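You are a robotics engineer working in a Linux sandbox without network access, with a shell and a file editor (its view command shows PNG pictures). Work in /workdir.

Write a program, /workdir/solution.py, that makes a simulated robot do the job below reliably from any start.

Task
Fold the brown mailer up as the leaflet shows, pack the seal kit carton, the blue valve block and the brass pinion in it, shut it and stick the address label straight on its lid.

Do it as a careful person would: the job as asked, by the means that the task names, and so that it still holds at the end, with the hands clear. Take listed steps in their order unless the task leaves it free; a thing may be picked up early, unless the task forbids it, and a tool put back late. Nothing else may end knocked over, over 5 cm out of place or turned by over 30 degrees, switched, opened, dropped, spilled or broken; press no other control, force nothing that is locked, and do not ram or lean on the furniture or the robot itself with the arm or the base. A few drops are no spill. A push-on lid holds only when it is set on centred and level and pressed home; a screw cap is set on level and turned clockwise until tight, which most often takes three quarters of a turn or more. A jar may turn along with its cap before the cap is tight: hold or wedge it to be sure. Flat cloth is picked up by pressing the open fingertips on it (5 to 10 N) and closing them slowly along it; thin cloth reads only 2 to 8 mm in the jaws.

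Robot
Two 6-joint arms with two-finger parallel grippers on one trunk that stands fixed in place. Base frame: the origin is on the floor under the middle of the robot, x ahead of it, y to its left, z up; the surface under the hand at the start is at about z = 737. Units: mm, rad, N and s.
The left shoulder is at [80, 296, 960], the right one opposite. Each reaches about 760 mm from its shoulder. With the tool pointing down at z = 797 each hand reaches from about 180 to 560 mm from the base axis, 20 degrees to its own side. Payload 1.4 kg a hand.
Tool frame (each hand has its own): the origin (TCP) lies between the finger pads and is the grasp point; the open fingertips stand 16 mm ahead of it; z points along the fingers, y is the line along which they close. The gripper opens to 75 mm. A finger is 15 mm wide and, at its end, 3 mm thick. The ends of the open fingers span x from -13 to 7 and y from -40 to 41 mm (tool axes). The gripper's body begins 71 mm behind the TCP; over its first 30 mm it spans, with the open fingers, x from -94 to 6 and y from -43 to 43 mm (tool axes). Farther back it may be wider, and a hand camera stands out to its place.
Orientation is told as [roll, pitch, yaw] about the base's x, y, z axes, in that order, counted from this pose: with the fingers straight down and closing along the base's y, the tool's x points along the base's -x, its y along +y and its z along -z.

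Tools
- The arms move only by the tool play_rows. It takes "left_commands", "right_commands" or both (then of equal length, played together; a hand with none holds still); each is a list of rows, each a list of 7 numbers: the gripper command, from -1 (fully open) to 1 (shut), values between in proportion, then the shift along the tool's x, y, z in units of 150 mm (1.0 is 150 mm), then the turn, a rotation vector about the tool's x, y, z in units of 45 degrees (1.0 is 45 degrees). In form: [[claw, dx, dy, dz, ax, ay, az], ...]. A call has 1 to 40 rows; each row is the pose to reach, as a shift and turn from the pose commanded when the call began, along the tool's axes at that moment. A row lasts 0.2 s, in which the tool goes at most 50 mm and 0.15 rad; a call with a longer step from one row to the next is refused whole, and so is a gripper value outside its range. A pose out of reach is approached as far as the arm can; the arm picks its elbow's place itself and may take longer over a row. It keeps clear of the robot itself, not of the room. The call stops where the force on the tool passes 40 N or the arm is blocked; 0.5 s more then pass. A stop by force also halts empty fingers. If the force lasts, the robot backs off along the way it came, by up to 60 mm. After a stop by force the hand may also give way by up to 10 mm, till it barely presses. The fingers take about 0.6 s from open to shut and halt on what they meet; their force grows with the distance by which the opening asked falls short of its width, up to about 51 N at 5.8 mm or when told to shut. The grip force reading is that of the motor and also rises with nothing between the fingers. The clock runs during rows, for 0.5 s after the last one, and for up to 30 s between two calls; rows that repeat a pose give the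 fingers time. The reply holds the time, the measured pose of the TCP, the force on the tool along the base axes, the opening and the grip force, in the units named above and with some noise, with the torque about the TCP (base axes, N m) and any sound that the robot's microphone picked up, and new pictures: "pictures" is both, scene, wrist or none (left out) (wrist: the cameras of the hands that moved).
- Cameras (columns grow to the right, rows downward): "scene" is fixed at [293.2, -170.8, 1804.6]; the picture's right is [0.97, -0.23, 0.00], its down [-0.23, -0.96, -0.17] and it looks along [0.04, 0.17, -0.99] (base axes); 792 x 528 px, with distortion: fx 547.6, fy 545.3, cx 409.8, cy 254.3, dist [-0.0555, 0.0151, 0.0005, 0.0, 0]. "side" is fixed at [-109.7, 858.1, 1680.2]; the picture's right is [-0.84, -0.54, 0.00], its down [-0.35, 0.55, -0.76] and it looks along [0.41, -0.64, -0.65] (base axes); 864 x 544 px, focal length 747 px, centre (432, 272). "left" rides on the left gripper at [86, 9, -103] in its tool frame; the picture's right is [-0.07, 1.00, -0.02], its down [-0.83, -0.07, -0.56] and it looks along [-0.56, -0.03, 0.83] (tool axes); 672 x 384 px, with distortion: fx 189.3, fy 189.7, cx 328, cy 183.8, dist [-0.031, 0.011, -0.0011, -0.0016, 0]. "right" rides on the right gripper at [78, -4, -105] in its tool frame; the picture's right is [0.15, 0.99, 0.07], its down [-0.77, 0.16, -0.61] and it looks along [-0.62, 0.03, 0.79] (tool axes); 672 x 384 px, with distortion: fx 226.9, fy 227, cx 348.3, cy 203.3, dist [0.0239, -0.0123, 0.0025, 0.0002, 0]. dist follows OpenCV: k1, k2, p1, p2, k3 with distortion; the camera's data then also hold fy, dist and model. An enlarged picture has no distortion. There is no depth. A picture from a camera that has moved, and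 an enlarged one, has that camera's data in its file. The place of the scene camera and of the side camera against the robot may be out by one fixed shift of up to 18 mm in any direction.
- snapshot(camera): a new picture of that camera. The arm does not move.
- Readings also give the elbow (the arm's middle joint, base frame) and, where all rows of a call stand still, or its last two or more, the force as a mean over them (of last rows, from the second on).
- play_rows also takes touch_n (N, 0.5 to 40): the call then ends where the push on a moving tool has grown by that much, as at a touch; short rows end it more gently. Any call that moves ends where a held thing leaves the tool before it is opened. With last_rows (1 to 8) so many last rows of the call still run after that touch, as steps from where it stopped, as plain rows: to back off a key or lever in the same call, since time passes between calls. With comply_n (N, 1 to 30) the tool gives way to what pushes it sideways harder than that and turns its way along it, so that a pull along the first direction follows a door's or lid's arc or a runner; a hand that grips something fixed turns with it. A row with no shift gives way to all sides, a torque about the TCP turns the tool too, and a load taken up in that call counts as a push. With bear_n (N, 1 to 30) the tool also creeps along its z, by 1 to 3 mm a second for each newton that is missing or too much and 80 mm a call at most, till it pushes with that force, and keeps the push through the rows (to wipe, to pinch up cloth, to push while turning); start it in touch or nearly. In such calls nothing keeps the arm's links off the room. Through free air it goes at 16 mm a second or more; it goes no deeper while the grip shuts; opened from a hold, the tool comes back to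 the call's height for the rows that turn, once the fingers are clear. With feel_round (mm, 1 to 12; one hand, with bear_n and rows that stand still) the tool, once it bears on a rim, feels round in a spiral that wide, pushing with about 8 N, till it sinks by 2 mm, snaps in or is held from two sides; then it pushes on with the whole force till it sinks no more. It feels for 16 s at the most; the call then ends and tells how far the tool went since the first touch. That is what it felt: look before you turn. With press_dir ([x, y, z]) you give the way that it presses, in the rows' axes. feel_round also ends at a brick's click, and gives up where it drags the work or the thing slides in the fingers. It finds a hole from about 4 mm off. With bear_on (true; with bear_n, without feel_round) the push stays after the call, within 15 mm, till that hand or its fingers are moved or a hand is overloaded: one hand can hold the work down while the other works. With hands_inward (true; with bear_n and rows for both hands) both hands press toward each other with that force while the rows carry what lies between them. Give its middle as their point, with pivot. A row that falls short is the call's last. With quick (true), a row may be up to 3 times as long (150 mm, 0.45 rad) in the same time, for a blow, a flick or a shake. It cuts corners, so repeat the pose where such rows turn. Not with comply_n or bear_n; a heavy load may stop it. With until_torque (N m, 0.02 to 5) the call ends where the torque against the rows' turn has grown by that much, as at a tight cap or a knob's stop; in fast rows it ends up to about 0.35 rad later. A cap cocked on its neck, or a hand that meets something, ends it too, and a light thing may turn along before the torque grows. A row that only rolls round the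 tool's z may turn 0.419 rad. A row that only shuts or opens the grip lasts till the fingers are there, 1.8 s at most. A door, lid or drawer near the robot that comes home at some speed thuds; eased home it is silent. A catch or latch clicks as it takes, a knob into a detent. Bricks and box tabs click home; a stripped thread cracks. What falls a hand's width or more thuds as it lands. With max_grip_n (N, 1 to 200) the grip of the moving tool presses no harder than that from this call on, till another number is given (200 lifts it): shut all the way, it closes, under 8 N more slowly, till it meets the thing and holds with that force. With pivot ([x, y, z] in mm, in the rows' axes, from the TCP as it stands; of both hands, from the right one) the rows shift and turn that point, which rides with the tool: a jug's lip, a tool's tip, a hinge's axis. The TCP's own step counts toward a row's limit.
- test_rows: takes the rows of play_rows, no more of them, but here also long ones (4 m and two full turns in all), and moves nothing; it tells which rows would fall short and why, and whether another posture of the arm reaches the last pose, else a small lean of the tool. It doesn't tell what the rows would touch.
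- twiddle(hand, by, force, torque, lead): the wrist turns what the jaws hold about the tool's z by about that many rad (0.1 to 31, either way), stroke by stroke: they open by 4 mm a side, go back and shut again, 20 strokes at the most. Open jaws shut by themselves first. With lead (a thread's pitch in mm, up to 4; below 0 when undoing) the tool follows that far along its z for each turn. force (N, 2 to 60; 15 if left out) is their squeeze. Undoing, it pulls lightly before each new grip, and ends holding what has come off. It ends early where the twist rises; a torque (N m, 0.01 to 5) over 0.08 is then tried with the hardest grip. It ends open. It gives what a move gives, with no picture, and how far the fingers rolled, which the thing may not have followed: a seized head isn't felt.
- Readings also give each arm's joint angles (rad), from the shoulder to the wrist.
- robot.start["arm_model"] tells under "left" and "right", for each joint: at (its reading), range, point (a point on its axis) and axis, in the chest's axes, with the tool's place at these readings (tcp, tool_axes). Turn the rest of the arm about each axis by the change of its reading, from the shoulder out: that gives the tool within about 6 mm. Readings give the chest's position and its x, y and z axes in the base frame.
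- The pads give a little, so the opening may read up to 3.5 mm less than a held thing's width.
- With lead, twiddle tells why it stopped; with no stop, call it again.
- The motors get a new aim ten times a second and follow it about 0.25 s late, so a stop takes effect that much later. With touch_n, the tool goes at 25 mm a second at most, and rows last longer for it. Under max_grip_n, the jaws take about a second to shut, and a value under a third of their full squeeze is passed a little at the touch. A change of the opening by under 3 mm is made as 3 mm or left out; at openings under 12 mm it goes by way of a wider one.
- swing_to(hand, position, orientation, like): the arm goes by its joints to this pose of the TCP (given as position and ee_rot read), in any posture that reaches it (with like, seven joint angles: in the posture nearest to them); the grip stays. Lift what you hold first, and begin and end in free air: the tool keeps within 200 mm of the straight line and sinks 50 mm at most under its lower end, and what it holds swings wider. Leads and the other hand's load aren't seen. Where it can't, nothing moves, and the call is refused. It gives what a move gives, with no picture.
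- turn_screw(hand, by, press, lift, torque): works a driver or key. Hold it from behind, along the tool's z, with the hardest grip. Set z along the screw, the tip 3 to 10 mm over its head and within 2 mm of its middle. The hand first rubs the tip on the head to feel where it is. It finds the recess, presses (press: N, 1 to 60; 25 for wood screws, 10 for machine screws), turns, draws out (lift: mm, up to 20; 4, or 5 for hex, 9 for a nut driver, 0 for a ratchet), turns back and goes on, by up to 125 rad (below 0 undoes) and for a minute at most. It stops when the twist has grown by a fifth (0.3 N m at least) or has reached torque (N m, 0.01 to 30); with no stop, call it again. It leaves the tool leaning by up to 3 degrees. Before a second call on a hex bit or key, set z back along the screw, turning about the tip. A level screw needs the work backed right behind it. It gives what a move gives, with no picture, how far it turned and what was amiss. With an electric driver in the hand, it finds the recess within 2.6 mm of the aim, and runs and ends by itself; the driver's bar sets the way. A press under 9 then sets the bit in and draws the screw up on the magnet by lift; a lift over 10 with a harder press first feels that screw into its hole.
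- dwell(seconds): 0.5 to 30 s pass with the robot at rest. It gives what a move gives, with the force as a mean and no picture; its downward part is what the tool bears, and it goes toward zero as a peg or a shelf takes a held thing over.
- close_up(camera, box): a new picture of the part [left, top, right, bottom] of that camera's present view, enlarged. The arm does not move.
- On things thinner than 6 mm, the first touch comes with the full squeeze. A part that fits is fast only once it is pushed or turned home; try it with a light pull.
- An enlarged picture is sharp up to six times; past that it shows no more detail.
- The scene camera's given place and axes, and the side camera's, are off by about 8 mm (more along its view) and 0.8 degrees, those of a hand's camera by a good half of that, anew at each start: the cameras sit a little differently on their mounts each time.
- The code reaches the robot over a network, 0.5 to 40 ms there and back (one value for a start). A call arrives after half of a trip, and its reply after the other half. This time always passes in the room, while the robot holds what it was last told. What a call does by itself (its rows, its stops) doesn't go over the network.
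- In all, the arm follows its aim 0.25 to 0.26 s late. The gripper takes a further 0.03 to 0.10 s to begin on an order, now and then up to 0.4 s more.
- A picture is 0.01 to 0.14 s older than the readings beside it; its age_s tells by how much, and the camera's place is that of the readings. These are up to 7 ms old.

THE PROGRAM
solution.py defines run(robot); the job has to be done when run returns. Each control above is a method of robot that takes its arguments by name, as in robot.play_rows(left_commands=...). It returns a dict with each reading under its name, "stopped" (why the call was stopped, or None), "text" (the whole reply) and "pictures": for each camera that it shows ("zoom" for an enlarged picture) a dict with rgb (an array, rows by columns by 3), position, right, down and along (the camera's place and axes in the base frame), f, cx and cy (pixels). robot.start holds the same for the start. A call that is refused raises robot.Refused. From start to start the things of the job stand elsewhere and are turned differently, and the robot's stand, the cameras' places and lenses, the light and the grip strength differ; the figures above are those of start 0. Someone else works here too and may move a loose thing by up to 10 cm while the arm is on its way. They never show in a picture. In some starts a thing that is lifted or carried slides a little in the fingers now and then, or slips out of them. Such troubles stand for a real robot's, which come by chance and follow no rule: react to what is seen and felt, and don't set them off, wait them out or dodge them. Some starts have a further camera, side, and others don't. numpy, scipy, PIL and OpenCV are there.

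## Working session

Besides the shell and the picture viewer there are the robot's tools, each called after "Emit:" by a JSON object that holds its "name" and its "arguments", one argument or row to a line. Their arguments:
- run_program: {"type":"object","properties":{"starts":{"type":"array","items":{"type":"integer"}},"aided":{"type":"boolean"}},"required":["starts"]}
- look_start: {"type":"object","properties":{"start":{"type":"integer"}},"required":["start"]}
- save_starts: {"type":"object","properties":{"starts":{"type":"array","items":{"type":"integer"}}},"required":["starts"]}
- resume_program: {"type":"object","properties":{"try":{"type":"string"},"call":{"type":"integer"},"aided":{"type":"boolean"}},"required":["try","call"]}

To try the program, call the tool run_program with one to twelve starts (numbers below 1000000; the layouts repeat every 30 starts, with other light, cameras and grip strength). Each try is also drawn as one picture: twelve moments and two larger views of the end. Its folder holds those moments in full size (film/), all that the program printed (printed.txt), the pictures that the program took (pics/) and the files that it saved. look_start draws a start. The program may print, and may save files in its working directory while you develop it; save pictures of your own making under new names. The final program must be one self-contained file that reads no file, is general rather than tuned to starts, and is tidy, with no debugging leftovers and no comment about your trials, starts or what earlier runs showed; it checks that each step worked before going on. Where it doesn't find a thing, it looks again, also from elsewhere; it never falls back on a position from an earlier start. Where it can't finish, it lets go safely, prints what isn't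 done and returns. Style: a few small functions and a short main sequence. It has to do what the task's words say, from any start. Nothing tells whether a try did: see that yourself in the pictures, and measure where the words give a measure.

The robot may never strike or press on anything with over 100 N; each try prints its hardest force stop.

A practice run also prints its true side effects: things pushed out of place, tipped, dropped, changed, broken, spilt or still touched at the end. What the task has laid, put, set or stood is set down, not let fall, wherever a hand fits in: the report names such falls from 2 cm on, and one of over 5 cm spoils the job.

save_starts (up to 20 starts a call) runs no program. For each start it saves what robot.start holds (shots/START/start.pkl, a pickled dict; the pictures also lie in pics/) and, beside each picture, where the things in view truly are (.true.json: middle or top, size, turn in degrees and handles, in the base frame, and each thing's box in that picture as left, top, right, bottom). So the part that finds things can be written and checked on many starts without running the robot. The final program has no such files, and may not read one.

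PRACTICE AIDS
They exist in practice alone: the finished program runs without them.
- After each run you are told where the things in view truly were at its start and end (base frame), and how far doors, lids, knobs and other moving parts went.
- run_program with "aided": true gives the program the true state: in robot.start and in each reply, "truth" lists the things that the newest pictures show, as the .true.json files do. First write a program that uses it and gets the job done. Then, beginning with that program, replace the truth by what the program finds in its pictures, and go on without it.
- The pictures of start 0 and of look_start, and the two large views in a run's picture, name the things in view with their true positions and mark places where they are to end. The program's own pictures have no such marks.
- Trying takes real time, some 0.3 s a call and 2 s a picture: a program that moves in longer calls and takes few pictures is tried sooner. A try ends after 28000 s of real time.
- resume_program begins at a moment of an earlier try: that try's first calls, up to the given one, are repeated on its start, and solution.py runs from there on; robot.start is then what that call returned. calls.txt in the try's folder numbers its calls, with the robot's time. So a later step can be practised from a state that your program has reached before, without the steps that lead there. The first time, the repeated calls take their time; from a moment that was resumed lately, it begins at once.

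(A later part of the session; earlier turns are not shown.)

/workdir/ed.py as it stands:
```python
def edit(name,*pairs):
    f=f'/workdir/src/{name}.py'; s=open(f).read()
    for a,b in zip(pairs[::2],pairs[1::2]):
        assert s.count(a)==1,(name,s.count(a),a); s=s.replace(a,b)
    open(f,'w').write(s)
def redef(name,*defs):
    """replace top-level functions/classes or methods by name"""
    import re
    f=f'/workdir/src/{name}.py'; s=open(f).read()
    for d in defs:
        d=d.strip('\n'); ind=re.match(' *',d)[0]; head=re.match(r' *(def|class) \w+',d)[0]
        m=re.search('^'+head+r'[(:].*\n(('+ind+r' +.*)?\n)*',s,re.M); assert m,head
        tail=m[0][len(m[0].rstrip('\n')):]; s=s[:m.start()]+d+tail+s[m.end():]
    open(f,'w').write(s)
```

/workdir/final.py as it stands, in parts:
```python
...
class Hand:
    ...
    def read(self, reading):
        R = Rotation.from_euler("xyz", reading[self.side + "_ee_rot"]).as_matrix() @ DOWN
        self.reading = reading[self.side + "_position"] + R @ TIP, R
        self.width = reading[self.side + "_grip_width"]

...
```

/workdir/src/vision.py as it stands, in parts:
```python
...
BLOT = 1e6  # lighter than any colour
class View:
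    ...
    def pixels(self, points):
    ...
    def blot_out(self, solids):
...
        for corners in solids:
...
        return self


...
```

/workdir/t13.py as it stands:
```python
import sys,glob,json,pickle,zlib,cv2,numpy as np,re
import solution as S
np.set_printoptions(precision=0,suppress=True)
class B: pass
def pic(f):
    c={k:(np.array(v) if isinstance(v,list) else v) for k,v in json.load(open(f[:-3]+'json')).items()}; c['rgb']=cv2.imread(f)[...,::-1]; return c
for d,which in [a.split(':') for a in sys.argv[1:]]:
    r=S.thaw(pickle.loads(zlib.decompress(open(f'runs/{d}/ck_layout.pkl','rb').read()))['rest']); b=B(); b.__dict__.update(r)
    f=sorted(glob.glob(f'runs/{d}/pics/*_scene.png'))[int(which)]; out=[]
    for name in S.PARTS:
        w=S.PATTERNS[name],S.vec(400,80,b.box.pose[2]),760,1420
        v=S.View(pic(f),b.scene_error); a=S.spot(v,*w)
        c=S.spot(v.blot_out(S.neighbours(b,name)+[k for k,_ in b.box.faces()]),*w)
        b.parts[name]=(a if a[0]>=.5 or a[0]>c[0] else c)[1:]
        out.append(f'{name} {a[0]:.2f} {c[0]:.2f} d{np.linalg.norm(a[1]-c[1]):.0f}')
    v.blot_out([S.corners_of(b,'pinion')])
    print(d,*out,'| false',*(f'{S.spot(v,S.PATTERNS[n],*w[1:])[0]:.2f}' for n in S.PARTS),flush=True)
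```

View /workdir/pics/m.png

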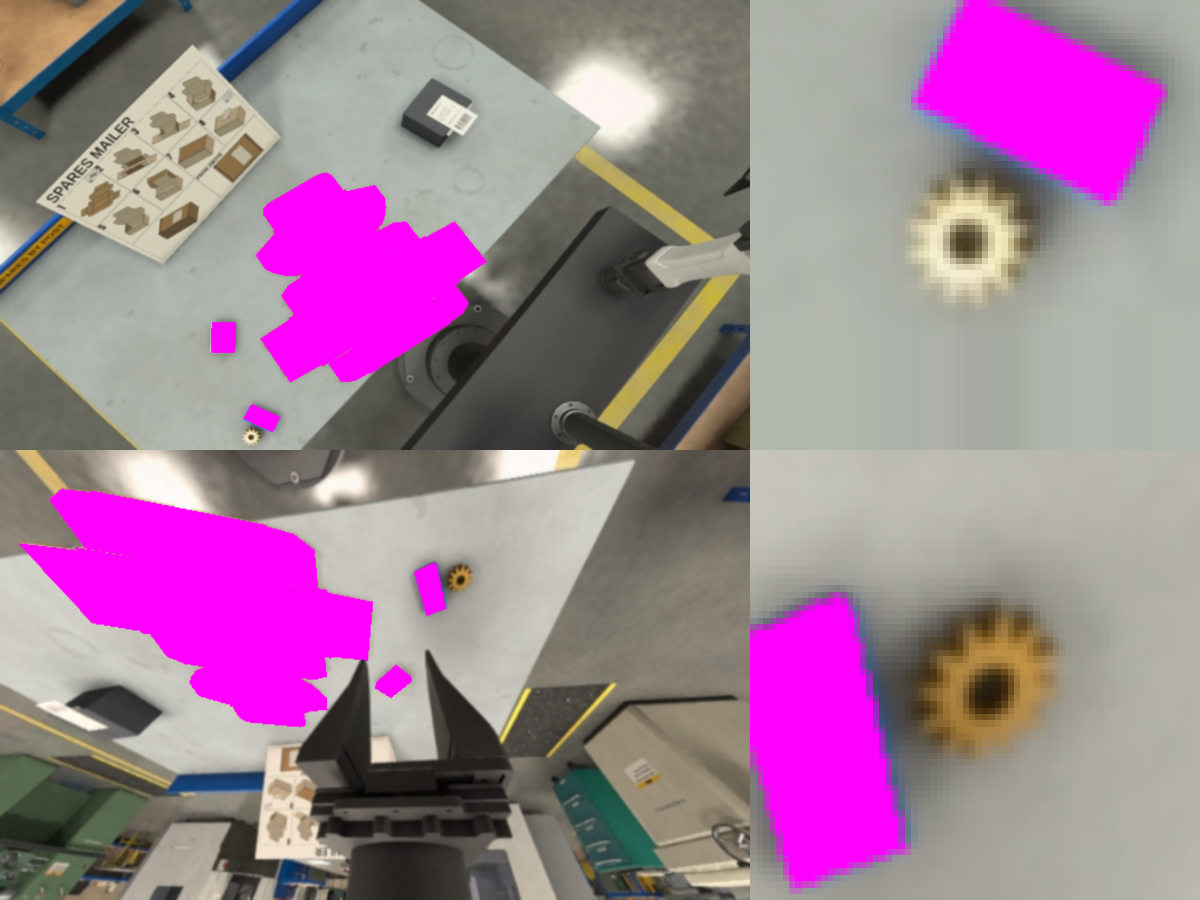

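```bash
cd /workdir && grep -n "fillConvexPoly" -B3 -A2 src/vision.py && python3 - <<'E'
exec(open('/workdir/ed.py').read())
edit('vision','''            cv2.fillConvexPoly(self.rgb, cv2.convexHull(np.int32(self.pixels(corners) * 16)), (BLOT,) * 3, shift=4)
''','''            hull = cv2.convexHull(np.int32(self.pixels(corners) * 16))
            cv2.fillConvexPoly(self.rgb, hull, (BLOT,) * 3, shift=4)
            cv2.polylines(self.rgb, [hull], True, (BLOT,) * 3, 3, shift=4)
''','''        """Marks the things with these corners, so that they count as bare table."""''','''        """Marks the things with these corners and the shade around them, so that they count as bare table."""''')
E
./mk exp/crowd.py; export OMP_NUM_THREADS=1; python3 t15.py & timeout 400 python3 t13.py 121_start113:-1 121_start302:-1 121_start251:-7; wait
```

```text
35-    def blot_out(self, solids):
36-        """Marks the things with these corners, so that they count as bare table."""
37-        for corners in solids:
38:            cv2.fillConvexPoly(self.rgb, cv2.convexHull(np.int32(self.pixels(corners) * 16)), (BLOT,) * 3, shift=4)
39-        return self
40-
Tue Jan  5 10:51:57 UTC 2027
scene 0.17 [410. 441. 739.] true 0.17 [410. 442. 739.]
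scene 0.51 [410. 440. 739.] true 0.50 [410. 439. 739.]
left 0.51 [ 674. -118.  739.] true 0.29 [408. 444. 739.]
left 0.31 [408. 441. 739.] true 0.34 [408. 441. 739.]
121_start113 carton 0.72 0.72 d0 block 0.70 0.70 d2 pinion 0.40 0.73 d1 | false 0.22 0.18 0.32
121_start302 carton 0.47 0.47 d0 block 0.68 0.68 d0 pinion 0.21 0.60 d272 | false 0.20 0.29 0.23
121_start251 carton 0.59 0.32 d6 block 0.43 0.43 d0 pinion 0.41 0.53 d1 | false 0.11 0.12 0.19
```

```bash
cd /workdir && ./mk
```

```text
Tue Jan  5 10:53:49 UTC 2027
```

Emit:
{"name": "run_program", "arguments": {
  "starts": [365,367,368,371,383,386,380,391,374,370,376,392],
  "aided": true
}}

```text
start 365: the program ran to its end; ended at 792 s after 495 calls; force stops 0; side effects: none; picture: runs/124_start365/film.png
truly, at the start (base frame, mm): brown mailer middle [429.0, -20.0, 751.0], turned -115.0 degrees; seal kit carton middle [594.0, 392.0, 758.0], turned 84.0 degrees; brown mailer inside top [432.0, -22.0, 752.0], turned -115.0 degrees; blue valve block middle [403.0, 329.0, 757.0], turned -179.0 degrees; brass pinion middle [459.0, 436.0, 758.0], turned 16.0 degrees; address label middle [471.0, -389.0, 824.0], turned -78.0 degrees; brown mailer left front ear middle [392.0, 145.0, 751.0], turned to -0.0 degrees (shut 90.0, open 0.0); brown mailer left inner wall middle [522.0, 183.0, 751.0], turned to 0.0 degrees (shut 90.0, open 0.0); brown mailer left wall top middle [506.0, 148.0, 751.0], turned to 0.0 degrees (shut 90.0, open 0.0); brown mailer left outer wall middle [489.0, 111.0, 751.0], turned to 0.0 degrees (shut 90.0, open 0.0); label feeder middle [505.0, -381.0, 787.0], turned -78.0 degrees; brown mailer right inner wall middle [335.0, -224.0, 751.0], turned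 to 0.0 degrees (shut 90.0, open 0.0); brown mailer front wall middle [335.0, 22.0, 751.0], turned to 0.0 degrees (shut 90.0, open 0.0); brown mailer right wall top middle [351.0, -188.0, 751.0], turned to 0.0 degrees (shut 90.0, open 0.0); brown mailer right outer wall middle [368.0, -152.0, 751.0], turned to 0.0 degrees (shut 90.0, open 0.0); brown mailer left back ear middle [577.0, 60.0, 751.0], turned to 0.0 degrees (shut 90.0, open 0.0)
truly, at the end (base frame, mm): brown mailer middle [425.0, 19.0, 751.0], turned -75.0 degrees; seal kit carton middle [436.0, -23.0, 761.0], turned 14.0 degrees; brown mailer inside top [429.0, 20.0, 752.0], turned -75.0 degrees; blue valve block middle [414.0, 69.0, 760.0], turned -166.0 degrees; brass pinion middle [418.0, 30.0, 761.0], turned -7.0 degrees; address label middle [431.0, -2.0, 823.0], turned -75.0 degrees
truly, parts that move: brown mailer left front ear turns from 90 (shut) to 0 (open) degrees: -0 at the start, -46.8 to 156.6 on the way, 89.6 at the end; brown mailer left inner wall turns from 90 (shut) to 0 (open) degrees: 0 at the start, -0.5 to 101.5 on the way, 95.7 at the end; brown mailer left wall top turns from 90 (shut) to 0 (open) degrees: 0 at the start, -1.2 to 98.5 on the way, 83.7 at the end; brown mailer left outer wall turns from 90 (shut) to 0 (open) degrees: 0 at the start, -5.4 to 90.3 on the way, 89.7 at the end; brown mailer right inner wall turns from 90 (shut) to 0 (open) degrees: 0 at the start, -1.2 to 108 on the way, 92.3 at the end; brown mailer front wall turns from 90 (shut) to 0 (open) degrees: 0 at the start, 0 to 151.7 on the way, 89.4 at the end; brown mailer right wall top turns from 90 (shut) to 0 (open) degrees: 0 at the start, -1.8 to 99.6 on the way, 87.1 at the end; brown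 mailer right outer wall turns from 90 (shut) to 0 (open) degrees: 0 at the start, -7.7 to 90.3 on the way, 89.6 at the end

start 367: the program ran to its end; ended at 908 s after 547 calls; force stops 0; side effects: none; picture: runs/124_start367/film.png
truly, at the start (base frame, mm): brown mailer middle [370.0, -35.0, 734.0], turned -100.0 degrees; seal kit carton middle [682.0, 190.0, 741.0], turned -86.0 degrees; brown mailer inside top [374.0, -36.0, 736.0], turned -100.0 degrees; blue valve block middle [361.0, 331.0, 740.0], turned 4.0 degrees; brass pinion middle [291.0, 307.0, 741.0], turned 102.0 degrees; address label middle [365.0, -475.0, 808.0], turned -114.0 degrees; brown mailer right outer wall middle [345.0, -178.0, 734.0], turned to -0.0 degrees (shut 90.0, open 0.0); brown mailer right front ear middle [246.0, -151.0, 734.0], turned to -0.0 degrees (shut 90.0, open 0.0); brown mailer right wall top middle [338.0, -217.0, 734.0], turned to 0.0 degrees (shut 90.0, open 0.0); brown mailer front wall middle [269.0, -18.0, 734.0], turned to 0.0 degrees (shut 90.0, open 0.0); brown mailer right inner wall middle [331.0, -256.0, 734.0], turned to 0.0 degrees (shut 90.0, open 0.0); brown mailer right back ear middle [447.0, -186.0, 734.0], turned to 0.0 degrees (shut 90.0, open 0.0); brown mailer left front ear middle [293.0, 115.0, 734.0], turned to -0.0 degrees (shut 90.0, open 0.0); brown mailer back wall middle [471.0, -53.0, 734.0], turned to -0.0 degrees (shut 90.0, open 0.0); brown mailer left wall top middle [402.0, 147.0, 734.0], turned to 0.0 degrees (shut 90.0, open 0.0); brown mailer left inner wall middle [409.0, 185.0, 734.0], turned to 0.0 degrees (shut 90.0, open 0.0)
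truly, at the end (base frame, mm): brown mailer middle [418.0, -22.0, 734.0], turned -99.0 degrees; seal kit carton middle [410.0, -66.0, 744.0], turned 170.0 degrees; brown mailer inside top [422.0, -22.0, 736.0], turned -99.0 degrees; blue valve block middle [427.0, 30.0, 743.0], turned -9.0 degrees; brass pinion middle [413.0, -7.0, 744.0], turned 167.0 degrees; address label middle [416.0, -42.0, 807.0], turned -99.0 degrees; label feeder middle [397.0, -489.0, 770.0], turned -114.0 degrees
truly, parts that move: brown mailer right outer wall turns from 90 (shut) to 0 (open) degrees: -0 at the start, -6.7 to 90.3 on the way, 89.7 at the end; brown mailer right front ear turns from 90 (shut) to 0 (open) degrees: -0 at the start, -32.1 to 160.9 on the way, 89.6 at the end; brown mailer right wall top turns from 90 (shut) to 0 (open) degrees: 0 at the start, -1.4 to 99.7 on the way, 84 at the end; brown mailer front wall turns from 90 (shut) to 0 (open) degrees: 0 at the start, 0 to 148.5 on the way, 89.3 at the end; brown mailer right inner wall turns from 90 (shut) to 0 (open) degrees: 0 at the start, -0.9 to 108.8 on the way, 95.4 at the end; brown mailer right back ear turns from 90 (shut) to 0 (open) degrees: 0 at the start, 0 to 154.8 on the way, 89.6 at the end; brown mailer left front ear turns from 90 (shut) to 0 (open) degrees: -0 at the start, -32.3 to 158.2 on the way, 89.6 at the end; brown mailer back wall turns from 90 (shut) to 0 (open) degrees: -0 at the start, -0 to 91.1 on the way, 90.9 at the end

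start 368: the program ran to its end; ended at 787 s after 473 calls; force stops 0; side effects: none; picture: runs/124_start368/film.png
truly, at the start (base frame, mm): brown mailer middle [347.0, 216.0, 741.0], turned -86.0 degrees; seal kit carton middle [601.0, 447.0, 747.0], turned 86.0 degrees; brown mailer inside top [351.0, 216.0, 742.0], turned -86.0 degrees; blue valve block middle [457.0, 568.0, 747.0], turned -110.0 degrees; brass pinion middle [258.0, 573.0, 747.0], turned 55.0 degrees; address label middle [633.0, -50.0, 814.0], turned -107.0 degrees; brown mailer right front ear middle [255.0, 73.0, 741.0], turned to -0.0 degrees (shut 90.0, open 0.0); brown mailer left front ear middle [235.0, 343.0, 741.0], turned to -0.0 degrees (shut 90.0, open 0.0); brown mailer front wall middle [244.0, 208.0, 741.0], turned to 0.0 degrees (shut 90.0, open 0.0); brown mailer right wall top middle [360.0, 31.0, 741.0], turned to 0.0 degrees (shut 90.0, open 0.0); brown mailer left outer wall middle [336.0, 360.0, 741.0], turned to 0.0 degrees (shut 90.0, open 0.0); brown mailer right outer wall middle [357.0, 71.0, 741.0], turned to -0.0 degrees (shut 90.0, open 0.0); brown mailer right inner wall middle [363.0, -8.0, 741.0], turned to 0.0 degrees (shut 90.0, open 0.0); brown mailer left wall top middle [333.0, 400.0, 741.0], turned to 0.0 degrees (shut 90.0, open 0.0); brown mailer left inner wall middle [330.0, 439.0, 741.0], turned to 0.0 degrees (shut 90.0, open 0.0); brown mailer left back ear middle [438.0, 358.0, 741.0], turned to 0.0 degrees (shut 90.0, open 0.0)
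truly, at the end (base frame, mm): brown mailer middle [421.0, 8.0, 741.0], turned -82.0 degrees; seal kit carton middle [428.0, -34.0, 750.0], turned 9.0 degrees; brown mailer inside top [425.0, 9.0, 742.0], turned -82.0 degrees; blue valve block middle [411.0, 61.0, 750.0], turned -172.0 degrees; brass pinion middle [417.0, 17.0, 750.0], turned -5.0 degrees; address label middle [425.0, -6.0, 813.0], turned -80.0 degrees
truly, parts that move: brown mailer right front ear turns from 90 (shut) to 0 (open) degrees: -0 at the start, -28.9 to 156.8 on the way, 89.6 at the end; brown mailer left front ear turns from 90 (shut) to 0 (open) degrees: -0 at the start, -28.6 to 157.9 on the way, 89.6 at the end; brown mailer front wall turns from 90 (shut) to 0 (open) degrees: 0 at the start, 0 to 147.9 on the way, 89.3 at the end; brown mailer right wall top turns from 90 (shut) to 0 (open) degrees: 0 at the start, -2 to 99.9 on the way, 80.6 at the end; brown mailer left outer wall turns from 90 (shut) to 0 (open) degrees: 0 at the start, -6 to 90.3 on the way, 89.7 at the end; brown mailer right outer wall turns from 90 (shut) to 0 (open) degrees: -0 at the start, -8.2 to 90.3 on the way, 89.7 at the end; brown mailer right inner wall turns from 90 (shut) to 0 (open) degrees: 0 at the start, -1.4 to 105.2 on the way, 98.8 at the end; brown mailer left wall top turns from 90 (shut) to 0 (open) degrees: 0 at the start, -1.3 to 99.2 on the way, 82.8 at the end

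start 371: the program ran to its end; ended at 781 s after 482 calls; force stops 0; side effects: none; picture: runs/124_start371/film.png
truly, at the start (base frame, mm): brown mailer middle [410.0, 33.0, 736.0], turned -107.0 degrees; seal kit carton middle [727.0, 216.0, 743.0], turned 135.0 degrees; brown mailer inside top [414.0, 32.0, 738.0], turned -107.0 degrees; blue valve block middle [365.0, 266.0, 743.0], turned -28.0 degrees; brass pinion middle [548.0, 351.0, 743.0], turned 35.0 degrees; address label middle [557.0, -424.0, 810.0], turned -86.0 degrees; brown mailer right front ear middle [273.0, -66.0, 736.0], turned to -0.0 degrees (shut 90.0, open 0.0); brown mailer right outer wall middle [367.0, -106.0, 736.0], turned to -0.0 degrees (shut 90.0, open 0.0); brown mailer front wall middle [312.0, 63.0, 736.0], turned to 0.0 degrees (shut 90.0, open 0.0); brown mailer right wall top middle [355.0, -144.0, 736.0], turned to 0.0 degrees (shut 90.0, open 0.0); brown mailer right inner wall middle [344.0, -181.0, 736.0], turned to 0.0 degrees (shut 90.0, open 0.0); brown mailer right back ear middle [467.0, -126.0, 736.0], turned to 0.0 degrees (shut 90.0, open 0.0); brown mailer back wall middle [509.0, 2.0, 736.0], turned to -0.0 degrees (shut 90.0, open 0.0); brown mailer left front ear middle [353.0, 192.0, 736.0], turned to -0.0 degrees (shut 90.0, open 0.0); brown mailer left outer wall middle [453.0, 171.0, 736.0], turned to 0.0 degrees (shut 90.0, open 0.0); brown mailer right lid wing middle [569.0, -147.0, 736.0], turned to 0.0 degrees (shut 90.0, open 0.0)
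truly, at the end (base frame, mm): brown mailer middle [438.0, 0.0, 736.0], turned -82.0 degrees; seal kit carton middle [438.0, -43.0, 746.0], turned -174.0 degrees; brown mailer inside top [442.0, 0.0, 738.0], turned -82.0 degrees; blue valve block middle [432.0, 51.0, 746.0], turned 7.0 degrees; brass pinion middle [425.0, 14.0, 746.0], turned 22.0 degrees; address label middle [440.0, -20.0, 809.0], turned -82.0 degrees
truly, parts that move: brown mailer right front ear turns from 90 (shut) to 0 (open) degrees: -0 at the start, -34.6 to 157.7 on the way, 89.6 at the end; brown mailer right outer wall turns from 90 (shut) to 0 (open) degrees: -0 at the start, -5.9 to 90.3 on the way, 89.7 at the end; brown mailer front wall turns from 90 (shut) to 0 (open) degrees: 0 at the start, 0 to 148.5 on the way, 89.3 at the end; brown mailer right wall top turns from 90 (shut) to 0 (open) degrees: 0 at the start, -1.2 to 99.6 on the way, 81.3 at the end; brown mailer right inner wall turns from 90 (shut) to 0 (open) degrees: 0 at the start, -0.8 to 105.2 on the way, 98.1 at the end; brown mailer right back ear turns from 90 (shut) to 0 (open) degrees: 0 at the start, 0 to 156 on the way, 89.6 at the end; brown mailer back wall turns from 90 (shut) to 0 (open) degrees: -0 at the start, -0 to 91.1 on the way, 91 at the end; brown mailer left front ear turns from 90 (shut) to 0 (open) degrees: -0 at the start, -34.8 to 156.5 on the way, 89.6 at the end

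start 383: the program ran to its end; ended at 797 s after 493 calls; force stops 0; side effects: none; picture: runs/124_start383/film.png
truly, at the start (base frame, mm): brown mailer middle [398.0, 85.0, 741.0], turned -74.0 degrees; seal kit carton middle [375.0, 445.0, 748.0], turned -70.0 degrees; brown mailer inside top [402.0, 86.0, 742.0], turned -74.0 degrees; blue valve block middle [726.0, 424.0, 747.0], turned 169.0 degrees; brass pinion middle [438.0, 317.0, 748.0], turned -149.0 degrees; address label middle [338.0, -362.0, 814.0], turned -127.0 degrees; brown mailer left inner wall middle [336.0, 300.0, 741.0], turned to 0.0 degrees (shut 90.0, open 0.0); brown mailer left wall top middle [347.0, 263.0, 741.0], turned to 0.0 degrees (shut 90.0, open 0.0); brown mailer front wall middle [299.0, 56.0, 741.0], turned to 0.0 degrees (shut 90.0, open 0.0); brown mailer right front ear middle [338.0, -73.0, 741.0], turned to -0.0 degrees (shut 90.0, open 0.0); brown mailer left outer wall middle [358.0, 224.0, 741.0], turned to 0.0 degrees (shut 90.0, open 0.0); brown mailer left front ear middle [263.0, 187.0, 741.0], turned to -0.0 degrees (shut 90.0, open 0.0); brown mailer left back ear middle [458.0, 243.0, 741.0], turned to 0.0 degrees (shut 90.0, open 0.0); brown mailer right outer wall middle [438.0, -54.0, 741.0], turned to -0.0 degrees (shut 90.0, open 0.0); brown mailer right wall top middle [449.0, -93.0, 741.0], turned to 0.0 degrees (shut 90.0, open 0.0); brown mailer right inner wall middle [460.0, -130.0, 741.0], turned to 0.0 degrees (shut 90.0, open 0.0)
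truly, at the end (base frame, mm): brown mailer middle [428.0, 22.0, 741.0], turned -85.0 degrees; seal kit carton middle [430.0, -21.0, 751.0], turned 5.0 degrees; brown mailer inside top [432.0, 22.0, 742.0], turned -85.0 degrees; blue valve block middle [422.0, 71.0, 750.0], turned -174.0 degrees; brass pinion middle [415.0, 36.0, 751.0], turned 141.0 degrees; address label middle [428.0, 1.0, 813.0], turned -85.0 degrees; label feeder middle [366.0, -383.0, 777.0], turned -127.0 degrees
truly, parts that move: brown mailer left inner wall turns from 90 (shut) to 0 (open) degrees: 0 at the start, -0.6 to 105.4 on the way, 97.7 at the end; brown mailer left wall top turns from 90 (shut) to 0 (open) degrees: 0 at the start, -1.1 to 99.5 on the way, 81.6 at the end; brown mailer front wall turns from 90 (shut) to 0 (open) degrees: 0 at the start, 0 to 147.9 on the way, 89.3 at the end; brown mailer right front ear turns from 90 (shut) to 0 (open) degrees: -0 at the start, -31.2 to 158.3 on the way, 89.6 at the end; brown mailer left outer wall turns from 90 (shut) to 0 (open) degrees: 0 at the start, -5.6 to 90.3 on the way, 89.7 at the end; brown mailer left front ear turns from 90 (shut) to 0 (open) degrees: -0 at the start, -31.5 to 157.8 on the way, 89.6 at the end; brown mailer left back ear turns from 90 (shut) to 0 (open) degrees: 0 at the start, 0 to 155.4 on the way, 89.6 at the end; brown mailer right outer wall turns from 90 (shut) to 0 (open) degrees: -0 at the start, -6.8 to 90.3 on the way, 89.7 at the end

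start 386: the program ran to its end; ended at 814 s after 503 calls; force stops 0; side effects: none; picture: runs/124_start386/film.png
truly, at the start (base frame, mm): brown mailer middle [433.0, -78.0, 737.0], turned -120.0 degrees; seal kit carton middle [518.0, 272.0, 743.0], turned -140.0 degrees; brown mailer inside top [436.0, -80.0, 738.0], turned -120.0 degrees; blue valve block middle [701.0, 46.0, 743.0], turned -153.0 degrees; brass pinion middle [405.0, 202.0, 744.0], turned -98.0 degrees; address label middle [463.0, -495.0, 810.0], turned -114.0 degrees; brown mailer left front ear middle [412.0, 90.0, 737.0], turned to -0.0 degrees (shut 90.0, open 0.0); brown mailer left wall top middle [525.0, 82.0, 737.0], turned to 0.0 degrees (shut 90.0, open 0.0); brown mailer left outer wall middle [505.0, 48.0, 737.0], turned to 0.0 degrees (shut 90.0, open 0.0); brown mailer right front ear middle [277.0, -144.0, 737.0], turned to -0.0 degrees (shut 90.0, open 0.0); brown mailer front wall middle [344.0, -27.0, 737.0], turned to 0.0 degrees (shut 90.0, open 0.0); brown mailer left inner wall middle [544.0, 117.0, 737.0], turned to 0.0 degrees (shut 90.0, open 0.0); brown mailer right outer wall middle [361.0, -204.0, 737.0], turned to -0.0 degrees (shut 90.0, open 0.0); brown mailer right wall top middle [341.0, -238.0, 737.0], turned to 0.0 degrees (shut 90.0, open 0.0); brown mailer right inner wall middle [321.0, -272.0, 737.0], turned to 0.0 degrees (shut 90.0, open 0.0); brown mailer right back ear middle [454.0, -246.0, 737.0], turned to 0.0 degrees (shut 90.0, open 0.0)
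truly, at the end (base frame, mm): brown mailer middle [418.0, -22.0, 737.0], turned -91.0 degrees; brown mailer inside top [422.0, -22.0, 738.0], turned -91.0 degrees; blue valve block middle [416.0, 26.0, 746.0], turned 177.0 degrees; brass pinion middle [414.0, -14.0, 747.0], turned -141.0 degrees; address label middle [417.0, -42.0, 809.0], turned -91.0 degrees
truly, parts that move: brown mailer left front ear turns from 90 (shut) to 0 (open) degrees: -0 at the start, -43 to 159.5 on the way, 89.6 at the end; brown mailer left wall top turns from 90 (shut) to 0 (open) degrees: 0 at the start, -1.2 to 99.4 on the way, 82.7 at the end; brown mailer left outer wall turns from 90 (shut) to 0 (open) degrees: 0 at the start, -5.7 to 90.2 on the way, 89.7 at the end; brown mailer right front ear turns from 90 (shut) to 0 (open) degrees: -0 at the start, -43.1 to 157.7 on the way, 89.6 at the end; brown mailer front wall turns from 90 (shut) to 0 (open) degrees: 0 at the start, 0 to 150.8 on the way, 89.3 at the end; brown mailer left inner wall turns from 90 (shut) to 0 (open) degrees: 0 at the start, -0.7 to 102.7 on the way, 96.7 at the end; brown mailer right outer wall turns from 90 (shut) to 0 (open) degrees: -0 at the start, -7.1 to 90.3 on the way, 89.7 at the end; brown mailer right wall top turns from 90 (shut) to 0 (open) degrees: 0 at the start, -1.6 to 99.6 on the way, 84.4 at the end

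start 380: the program ran to its end; ended at 804 s after 495 calls; force stops 0; side effects: none; picture: runs/124_start380/film.png
truly, at the start (base frame, mm): brown mailer middle [414.0, -131.0, 738.0], turned -103.0 degrees; seal kit carton middle [449.0, 311.0, 745.0], turned 6.0 degrees; brown mailer inside top [418.0, -132.0, 740.0], turned -103.0 degrees; blue valve block middle [613.0, 108.0, 745.0], turned 14.0 degrees; brass pinion middle [464.0, 188.0, 745.0], turned -50.0 degrees; address label middle [426.0, -537.0, 812.0], turned -88.0 degrees; brown mailer right front ear middle [286.0, -240.0, 738.0], turned to -0.0 degrees (shut 90.0, open 0.0); brown mailer right outer wall middle [383.0, -272.0, 738.0], turned to -0.0 degrees (shut 90.0, open 0.0); brown mailer front wall middle [314.0, -108.0, 738.0], turned to 0.0 degrees (shut 90.0, open 0.0); brown mailer right wall top middle [374.0, -311.0, 738.0], turned to 0.0 degrees (shut 90.0, open 0.0); brown mailer right inner wall middle [365.0, -350.0, 738.0], turned to 0.0 degrees (shut 90.0, open 0.0); brown mailer right back ear middle [484.0, -285.0, 738.0], turned to 0.0 degrees (shut 90.0, open 0.0); brown mailer back wall middle [515.0, -153.0, 738.0], turned to -0.0 degrees (shut 90.0, open 0.0); brown mailer left front ear middle [345.0, 23.0, 738.0], turned to -0.0 degrees (shut 90.0, open 0.0); brown mailer left outer wall middle [446.0, 11.0, 738.0], turned to 0.0 degrees (shut 90.0, open 0.0); brown mailer left back ear middle [543.0, -21.0, 738.0], turned to 0.0 degrees (shut 90.0, open 0.0)
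truly, at the end (base frame, mm): brown mailer middle [430.0, -2.0, 738.0], turned -76.0 degrees; seal kit carton middle [443.0, -44.0, 748.0], turned 15.0 degrees; brown mailer inside top [434.0, -1.0, 740.0], turned -76.0 degrees; blue valve block middle [417.0, 46.0, 748.0], turned 13.0 degrees; brass pinion middle [426.0, 9.0, 748.0], turned -59.0 degrees; address label middle [436.0, -22.0, 811.0], turned -76.0 degrees
truly, parts that move: brown mailer right front ear turns from 90 (shut) to 0 (open) degrees: -0 at the start, -40.2 to 158.3 on the way, 89.6 at the end; brown mailer right outer wall turns from 90 (shut) to 0 (open) degrees: -0 at the start, -6.1 to 90.3 on the way, 89.7 at the end; brown mailer front wall turns from 90 (shut) to 0 (open) degrees: 0 at the start, 0 to 149.9 on the way, 89.3 at the end; brown mailer right wall top turns from 90 (shut) to 0 (open) degrees: 0 at the start, -1.4 to 99.9 on the way, 81.4 at the end; brown mailer right inner wall turns from 90 (shut) to 0 (open) degrees: 0 at the start, -0.9 to 106.3 on the way, 98 at the end; brown mailer right back ear turns from 90 (shut) to 0 (open) degrees: 0 at the start, 0 to 154.4 on the way, 89.6 at the end; brown mailer back wall turns from 90 (shut) to 0 (open) degrees: -0 at the start, -0.1 to 91.1 on the way, 91 at the end; brown mailer left front ear turns from 90 (shut) to 0 (open) degrees: -0 at the start, -40.1 to 159.3 on the way, 89.6 at the end

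start 391: the program ran to its end; ended at 806 s after 503 calls; force stops 0; side effects: none; picture: runs/124_start391/film.png
truly, at the start (base frame, mm): brown mailer middle [401.0, -76.0, 737.0], turned -76.0 degrees; seal kit carton middle [638.0, 225.0, 744.0], turned 157.0 degrees; brown mailer inside top [405.0, -75.0, 739.0], turned -76.0 degrees; blue valve block middle [576.0, 176.0, 744.0], turned -9.0 degrees; brass pinion middle [431.0, 216.0, 744.0], turned -165.0 degrees; address label middle [405.0, -449.0, 811.0], turned -86.0 degrees; brown mailer front wall middle [302.0, -100.0, 737.0], turned to 0.0 degrees (shut 90.0, open 0.0); brown mailer right front ear middle [335.0, -231.0, 737.0], turned to -0.0 degrees (shut 90.0, open 0.0); brown mailer right outer wall middle [436.0, -217.0, 737.0], turned to -0.0 degrees (shut 90.0, open 0.0); brown mailer left front ear middle [270.0, 31.0, 737.0], turned to -0.0 degrees (shut 90.0, open 0.0); brown mailer right wall top middle [445.0, -255.0, 737.0], turned to 0.0 degrees (shut 90.0, open 0.0); brown mailer left outer wall middle [367.0, 65.0, 737.0], turned to 0.0 degrees (shut 90.0, open 0.0); brown mailer back wall middle [502.0, -51.0, 737.0], turned to -0.0 degrees (shut 90.0, open 0.0); brown mailer right inner wall middle [455.0, -294.0, 737.0], turned to 0.0 degrees (shut 90.0, open 0.0); brown mailer right back ear middle [532.0, -183.0, 737.0], turned to 0.0 degrees (shut 90.0, open 0.0); brown mailer left wall top middle [357.0, 104.0, 737.0], turned to 0.0 degrees (shut 90.0, open 0.0)
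truly, at the end (base frame, mm): brown mailer middle [446.0, -1.0, 737.0], turned -75.0 degrees; seal kit carton middle [458.0, -42.0, 747.0], turned -165.0 degrees; brown mailer inside top [450.0, 0.0, 739.0], turned -75.0 degrees; blue valve block middle [431.0, 49.0, 747.0], turned 15.0 degrees; brass pinion middle [443.0, 10.0, 747.0], turned 115.0 degrees; address label middle [449.0, -20.0, 810.0], turned -76.0 degrees
truly, parts that move: brown mailer front wall turns from 90 (shut) to 0 (open) degrees: 0 at the start, 0 to 148.6 on the way, 89.3 at the end; brown mailer right front ear turns from 90 (shut) to 0 (open) degrees: -0 at the start, -34.9 to 158.9 on the way, 89.6 at the end; brown mailer right outer wall turns from 90 (shut) to 0 (open) degrees: -0 at the start, -6.9 to 90.3 on the way, 89.7 at the end; brown mailer left front ear turns from 90 (shut) to 0 (open) degrees: -0 at the start, -34.7 to 159.3 on the way, 89.6 at the end; brown mailer right wall top turns from 90 (shut) to 0 (open) degrees: 0 at the start, -1.7 to 99.6 on the way, 80.5 at the end; brown mailer left outer wall turns from 90 (shut) to 0 (open) degrees: 0 at the start, -5.3 to 90.3 on the way, 89.7 at the end; brown mailer back wall turns from 90 (shut) to 0 (open) degrees: -0 at the start, -0 to 91.1 on the way, 91 at the end; brown mailer right inner wall turns from 90 (shut) to 0 (open) degrees: 0 at the start, -1.2 to 105.6 on the way, 98.9 at the end

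start 374: the program ran to its end; ended at 866 s after 533 calls; force stops 0; side effects: none; picture: runs/124_start374/film.png
truly, at the start (base frame, mm): brown mailer middle [363.0, 14.0, 742.0], turned -71.0 degrees; seal kit carton middle [321.0, 329.0, 749.0], turned -116.0 degrees; brown mailer inside top [367.0, 15.0, 744.0], turned -71.0 degrees; blue valve block middle [248.0, 364.0, 749.0], turned -90.0 degrees; brass pinion middle [452.0, 252.0, 749.0], turned -105.0 degrees; address label middle [494.0, -359.0, 816.0], turned -52.0 degrees; brown mailer left inner wall middle [291.0, 226.0, 742.0], turned to 0.0 degrees (shut 90.0, open 0.0); brown mailer left wall top middle [304.0, 189.0, 742.0], turned to 0.0 degrees (shut 90.0, open 0.0); brown mailer right front ear middle [310.0, -147.0, 742.0], turned to -0.0 degrees (shut 90.0, open 0.0); brown mailer front wall middle [266.0, -19.0, 742.0], turned to 0.0 degrees (shut 90.0, open 0.0); brown mailer left outer wall middle [317.0, 151.0, 742.0], turned to 0.0 degrees (shut 90.0, open 0.0); brown mailer right outer wall middle [410.0, -124.0, 742.0], turned to -0.0 degrees (shut 90.0, open 0.0); brown mailer left back ear middle [416.0, 174.0, 742.0], turned to 0.0 degrees (shut 90.0, open 0.0); brown mailer right wall top middle [423.0, -161.0, 742.0], turned to 0.0 degrees (shut 90.0, open 0.0); brown mailer left front ear middle [224.0, 109.0, 742.0], turned to -0.0 degrees (shut 90.0, open 0.0); brown mailer right inner wall middle [435.0, -199.0, 742.0], turned to 0.0 degrees (shut 90.0, open 0.0)
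truly, at the end (base frame, mm): brown mailer middle [443.0, -13.0, 742.0], turned -81.0 degrees; seal kit carton middle [444.0, -55.0, 752.0], turned -171.0 degrees; blue valve block middle [433.0, 39.0, 752.0], turned -172.0 degrees; brass pinion middle [437.0, -1.0, 752.0], turned -117.0 degrees; address label middle [447.0, -36.0, 815.0], turned -81.0 degrees
truly, parts that move: brown mailer left inner wall turns from 90 (shut) to 0 (open) degrees: 0 at the start, -0.8 to 110.2 on the way, 98.5 at the end; brown mailer left wall top turns from 90 (shut) to 0 (open) degrees: 0 at the start, -1.3 to 91.2 on the way, 80.9 at the end; brown mailer right front ear turns from 90 (shut) to 0 (open) degrees: -0 at the start, -41.5 to 158.2 on the way, 89.6 at the end; brown mailer front wall turns from 90 (shut) to 0 (open) degrees: 0 at the start, 0 to 150.3 on the way, 89.3 at the end; brown mailer left outer wall turns from 90 (shut) to 0 (open) degrees: 0 at the start, -5.8 to 90 on the way, 89.7 at the end; brown mailer right outer wall turns from 90 (shut) to 0 (open) degrees: -0 at the start, -7 to 90.3 on the way, 89.7 at the end; brown mailer left back ear turns from 90 (shut) to 0 (open) degrees: 0 at the start, 0 to 156.8 on the way, 89.6 at the end; brown mailer right wall top turns from 90 (shut) to 0 (open) degrees: 0 at the start, -1.5 to 99.7 on the way, 80.1 at the end

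start 370: the program ran to its end; ended at 767 s after 483 calls; force stops 0; side effects: none; picture: runs/124_start370/film.png
truly, at the start (base frame, mm): brown mailer middle [453.0, -72.0, 740.0], turned -48.0 degrees; seal kit carton middle [427.0, 340.0, 747.0], turned -157.0 degrees; brown mailer inside top [456.0, -69.0, 742.0], turned -48.0 degrees; blue valve block middle [569.0, 304.0, 747.0], turned 10.0 degrees; brass pinion middle [317.0, 202.0, 747.0], turned 152.0 degrees; address label middle [619.0, -384.0, 814.0], turned -73.0 degrees; brown mailer front wall middle [377.0, -140.0, 740.0], turned to 0.0 degrees (shut 90.0, open 0.0); brown mailer left front ear middle [288.0, -38.0, 740.0], turned to -0.0 degrees (shut 90.0, open 0.0); brown mailer left inner wall middle [304.0, 96.0, 740.0], turned to 0.0 degrees (shut 90.0, open 0.0); brown mailer left wall top middle [330.0, 66.0, 740.0], turned to 0.0 degrees (shut 90.0, open 0.0); brown mailer left back ear middle [439.0, 97.0, 740.0], turned to 0.0 degrees (shut 90.0, open 0.0); brown mailer left outer wall middle [357.0, 37.0, 740.0], turned to 0.0 degrees (shut 90.0, open 0.0); brown mailer left lid wing middle [524.0, 158.0, 740.0], turned to 0.0 degrees (shut 90.0, open 0.0); brown mailer right front ear middle [467.0, -240.0, 740.0], turned to -0.0 degrees (shut 90.0, open 0.0); brown mailer right outer wall middle [550.0, -180.0, 740.0], turned to -0.0 degrees (shut 90.0, open 0.0); brown mailer back wall middle [530.0, -3.0, 740.0], turned to -0.0 degrees (shut 90.0, open 0.0)
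truly, at the end (base frame, mm): brown mailer middle [410.0, -30.0, 740.0], turned -90.0 degrees; seal kit carton middle [406.0, -72.0, 750.0], turned -180.0 degrees; brown mailer inside top [414.0, -30.0, 742.0], turned -90.0 degrees; blue valve block middle [408.0, 20.0, 750.0], turned -1.0 degrees; brass pinion middle [404.0, -19.0, 750.0], turned -132.0 degrees; address label middle [409.0, -50.0, 813.0], turned -89.0 degrees
truly, parts that move: brown mailer front wall turns from 90 (shut) to 0 (open) degrees: 0 at the start, 0 to 148.9 on the way, 89.3 at the end; brown mailer left front ear turns from 90 (shut) to 0 (open) degrees: -0 at the start, -35.3 to 159 on the way, 89.6 at the end; brown mailer left inner wall turns from 90 (shut) to 0 (open) degrees: 0 at the start, -0.8 to 108.8 on the way, 97.5 at the end; brown mailer left wall top turns from 90 (shut) to 0 (open) degrees: 0 at the start, -1.4 to 99.1 on the way, 81.8 at the end; brown mailer left back ear turns from 90 (shut) to 0 (open) degrees: 0 at the start, 0 to 156 on the way, 89.6 at the end; brown mailer left outer wall turns from 90 (shut) to 0 (open) degrees: 0 at the start, -6.1 to 90.2 on the way, 89.7 at the end; brown mailer left lid wing turns from 90 (shut) to 0 (open) degrees: 0 at the start, 0 to 172 on the way, 103.2 at the end; brown mailer right front ear turns from 90 (shut) to 0 (open) degrees: -0 at the start, -35.9 to 154 on the way, 89.6 at the end

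start 376: the program ran to its end; ended at 839 s after 512 calls; force stops 0; side effects: none; picture: runs/124_start376/film.png
truly, at the start (base frame, mm): brown mailer middle [252.0, 132.0, 749.0], turned -73.0 degrees; seal kit carton middle [213.0, 532.0, 755.0], turned -9.0 degrees; brown mailer inside top [256.0, 133.0, 750.0], turned -73.0 degrees; blue valve block middle [458.0, 412.0, 756.0], turned 28.0 degrees; brass pinion middle [454.0, 484.0, 756.0], turned 26.0 degrees; address label middle [348.0, -360.0, 822.0], turned -63.0 degrees; brown mailer right outer wall middle [294.0, -7.0, 749.0], turned to -0.0 degrees (shut 90.0, open 0.0); brown mailer right wall top middle [305.0, -45.0, 749.0], turned to 0.0 degrees (shut 90.0, open 0.0); brown mailer left inner wall middle [187.0, 347.0, 749.0], turned to 0.0 degrees (shut 90.0, open 0.0); brown mailer left wall top middle [198.0, 309.0, 749.0], turned to 0.0 degrees (shut 90.0, open 0.0); brown mailer right front ear middle [193.0, -27.0, 749.0], turned to -0.0 degrees (shut 90.0, open 0.0); brown mailer right inner wall middle [316.0, -83.0, 749.0], turned to 0.0 degrees (shut 90.0, open 0.0); brown mailer left outer wall middle [210.0, 271.0, 749.0], turned to 0.0 degrees (shut 90.0, open 0.0); brown mailer left back ear middle [310.0, 291.0, 749.0], turned to 0.0 degrees (shut 90.0, open 0.0); brown mailer right back ear middle [388.0, 32.0, 749.0], turned to 0.0 degrees (shut 90.0, open 0.0); brown mailer front wall middle [153.0, 102.0, 749.0], turned to 0.0 degrees (shut 90.0, open 0.0)
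truly, at the end (base frame, mm): brown mailer middle [441.0, 14.0, 749.0], turned -75.0 degrees; seal kit carton middle [452.0, -29.0, 758.0], turned 14.0 degrees; brown mailer inside top [445.0, 15.0, 750.0], turned -75.0 degrees; blue valve block middle [425.0, 62.0, 759.0], turned 14.0 degrees; brass pinion middle [436.0, 23.0, 759.0], turned -20.0 degrees; address label middle [444.0, -7.0, 821.0], turned -75.0 degrees
truly, parts that move: brown mailer right outer wall turns from 90 (shut) to 0 (open) degrees: -0 at the start, -6.4 to 90.3 on the way, 89.7 at the end; brown mailer right wall top turns from 90 (shut) to 0 (open) degrees: 0 at the start, -1.2 to 99.8 on the way, 79.9 at the end; brown mailer left inner wall turns from 90 (shut) to 0 (open) degrees: 0 at the start, -0.6 to 110.5 on the way, 97.2 at the end; brown mailer left wall top turns from 90 (shut) to 0 (open) degrees: 0 at the start, -1.1 to 97.5 on the way, 82.2 at the end; brown mailer right front ear turns from 90 (shut) to 0 (open) degrees: -0 at the start, -26.5 to 151.5 on the way, 89.6 at the end; brown mailer right inner wall turns from 90 (shut) to 0 (open) degrees: 0 at the start, -0.7 to 104.1 on the way, 99.4 at the end; brown mailer left outer wall turns from 90 (shut) to 0 (open) degrees: 0 at the start, -5.4 to 90.2 on the way, 89.7 at the end; brown mailer left back ear turns from 90 (shut) to 0 (open) degrees: 0 at the start, 0 to 156.3 on the way, 89.6 at the end

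start 392: the program ran to its end; ended at 888 s after 548 calls; force stops 0; side effects: none; picture: runs/124_start392/film.png
truly, at the start (base frame, mm): brown mailer middle [339.0, 9.0, 745.0], turned -102.0 degrees; seal kit carton middle [327.0, 343.0, 751.0], turned 134.0 degrees; brown mailer inside top [343.0, 8.0, 746.0], turned -102.0 degrees; blue valve block middle [507.0, 270.0, 752.0], turned -164.0 degrees; brass pinion middle [207.0, 251.0, 752.0], turned 103.0 degrees; address label middle [368.0, -452.0, 818.0], turned -61.0 degrees; brown mailer front wall middle [238.0, 30.0, 745.0], turned to 0.0 degrees (shut 90.0, open 0.0); brown mailer right front ear middle [212.0, -103.0, 745.0], turned to -0.0 degrees (shut 90.0, open 0.0); brown mailer right outer wall middle [310.0, -133.0, 745.0], turned to -0.0 degrees (shut 90.0, open 0.0); brown mailer right wall top middle [302.0, -172.0, 745.0], turned to 0.0 degrees (shut 90.0, open 0.0); brown mailer back wall middle [440.0, -11.0, 745.0], turned to -0.0 degrees (shut 90.0, open 0.0); brown mailer right inner wall middle [294.0, -210.0, 745.0], turned to 0.0 degrees (shut 90.0, open 0.0); brown mailer right back ear middle [411.0, -143.0, 745.0], turned to 0.0 degrees (shut 90.0, open 0.0); brown mailer left front ear middle [266.0, 162.0, 745.0], turned to -0.0 degrees (shut 90.0, open 0.0); brown mailer left outer wall middle [368.0, 151.0, 745.0], turned to 0.0 degrees (shut 90.0, open 0.0); brown mailer left wall top middle [376.0, 190.0, 745.0], turned to 0.0 degrees (shut 90.0, open 0.0)
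truly, at the end (base frame, mm): brown mailer middle [450.0, -7.0, 745.0], turned -80.0 degrees; seal kit carton middle [459.0, -50.0, 754.0], turned -170.0 degrees; brown mailer inside top [454.0, -6.0, 746.0], turned -80.0 degrees; blue valve block middle [437.0, 42.0, 755.0], turned -171.0 degrees; brass pinion middle [442.0, 5.0, 755.0], turned 76.0 degrees; address label middle [454.0, -28.0, 818.0], turned -79.0 degrees
truly, parts that move: brown mailer front wall turns from 90 (shut) to 0 (open) degrees: 0 at the start, 0 to 148.2 on the way, 89.4 at the end; brown mailer right front ear turns from 90 (shut) to 0 (open) degrees: -0 at the start, -31.5 to 158.9 on the way, 89.6 at the end; brown mailer right outer wall turns from 90 (shut) to 0 (open) degrees: -0 at the start, -7 to 90.3 on the way, 89.7 at the end; brown mailer right wall top turns from 90 (shut) to 0 (open) degrees: 0 at the start, -1.5 to 99 on the way, 82.7 at the end; brown mailer back wall turns from 90 (shut) to 0 (open) degrees: -0 at the start, -0.1 to 91.1 on the way, 90.9 at the end; brown mailer right inner wall turns from 90 (shut) to 0 (open) degrees: 0 at the start, -1 to 111.1 on the way, 96.7 at the end; brown mailer right back ear turns from 90 (shut) to 0 (open) degrees: 0 at the start, 0 to 157.8 on the way, 89.6 at the end; brown mailer left front ear turns from 90 (shut) to 0 (open) degrees: -0 at the start, -31.7 to 158.8 on the way, 89.6 at the end
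```

```bash
cd /workdir; ./sm 124 170 | sed 's/ lid \[[^]]*\].*//'; for d in runs/124_*; do echo "$d: $(./lg ${d#runs/} layout front | grep -E '^(aside|draw| cal)' | awk '{printf "%s %s; ", $1, $2}') | $(./lg ${d#runs/} carton shut | grep -E '^(aside|draw|\[grip)' | awk '{printf "%s ", $1}')"; done
```

```text
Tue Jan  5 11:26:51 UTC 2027
# runs/124_start365: == end call 490, drags 2, lifts 6, presses 2
VERDICT label [ 0.4 -21.8 73.5] 0.0 2
# runs/124_start367: == end call 541, drags 2, lifts 6, presses 2
NOTE 2 2 stopped in row 2 (left hand): the held thing left the tool; the commanded pose is now the measured one
VERDICT label [ 1.2 -20.1 74.5] 0.0 2
# runs/124_start368: == end call 467, drags 1, lifts 6, presses 2
VERDICT label [ 2. -14.4 73.5] 2.0 2
# runs/124_start370: == end call 478, drags 2, lifts 6, presses 2
VERDICT label [ -1. -20. 74.5] 1.0 2
# runs/124_start371: == end call 477, drags 1, lifts 6, presses 2
VERDICT label [ -0.8 -20.1 74.5] 0.0 2
# runs/124_start374: == end call 528, drags 3, lifts 6, presses 2
NOTE 2 2 stopped in row 2 (left hand): the held thing left the tool; the commanded pose is now the measured one
VERDICT label [ 0.4 -23.3 74.5] 0.0 2
# runs/124_start376: == end call 507, drags 3, lifts 6, presses 2
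NOTE 5 5 stopped in row 5 (left hand): the held thing left the tool; the commanded pose is now the measured one
NOTE 2 2 stopped in row 2 (left hand): the held thing left the tool; the commanded pose is now the measured one
VERDICT label [ -2.5 -21.1 73.5] 0.0 2
# runs/124_start380: == end call 490, drags 2, lifts 6, presses 2
VERDICT label [ 1. -20.9 74.5] 0.0 2
# runs/124_start383: == end call 487, drags 2, lifts 6, presses 2
VERDICT label [ -1.8 -20.9 73.5] 0.0 2
# runs/124_start386: == end call 498, drags 2, lifts 6, presses 2
VERDICT label [ -0.7 -20. 73.5] 0.0 2
# runs/124_start391: == end call 497, drags 2, lifts 6, presses 2
VERDICT label [ -2. -19.1 74.5] -1.0 2
# runs/124_start392: == end call 543, drags 3, lifts 6, presses 2
NOTE 1 9 stopped in row 1 (left hand): the held thing left the tool; the commanded pose is now the measured one
VERDICT label [ 0.3 -21.4 74.5] 1.0 2
runs/124_start365: aside block; aside carton; cal 4257;  | [grip] [grip] [grip] 
runs/124_start367: aside pinion; draw carton; draw carton; cal 4314; aside block;  | [grip] aside [grip] [grip] aside [grip] [grip] 
runs/124_start368: draw carton; cal 3491;  | [grip] [grip] [grip] 
runs/124_start370: aside pinion; cal 4187;  | [grip] [grip] [grip] 
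runs/124_start371: aside block; draw carton; cal 4539;  | [grip] [grip] [grip] 
runs/124_start374: aside block; aside carton; aside pinion; cal 4123;  | [grip] [grip] [grip] 
runs/124_start376: aside block; aside pinion; cal 3724;  | [grip] [grip] [grip] 
runs/124_start380: aside pinion; aside block; cal 4276;  | [grip] [grip] [grip] 
runs/124_start383: aside pinion; draw block; cal 4311;  | [grip] [grip] [grip] 
runs/124_start386: aside pinion; draw block; aside block; cal 3915;  | [grip] [grip] [grip] 
runs/124_start391: aside pinion; aside block; cal 4390;  | [grip] [grip] [grip] 
runs/124_start392: aside pinion; aside carton; aside block; cal 4328;  | [grip] [grip] [grip] [grip] 
```

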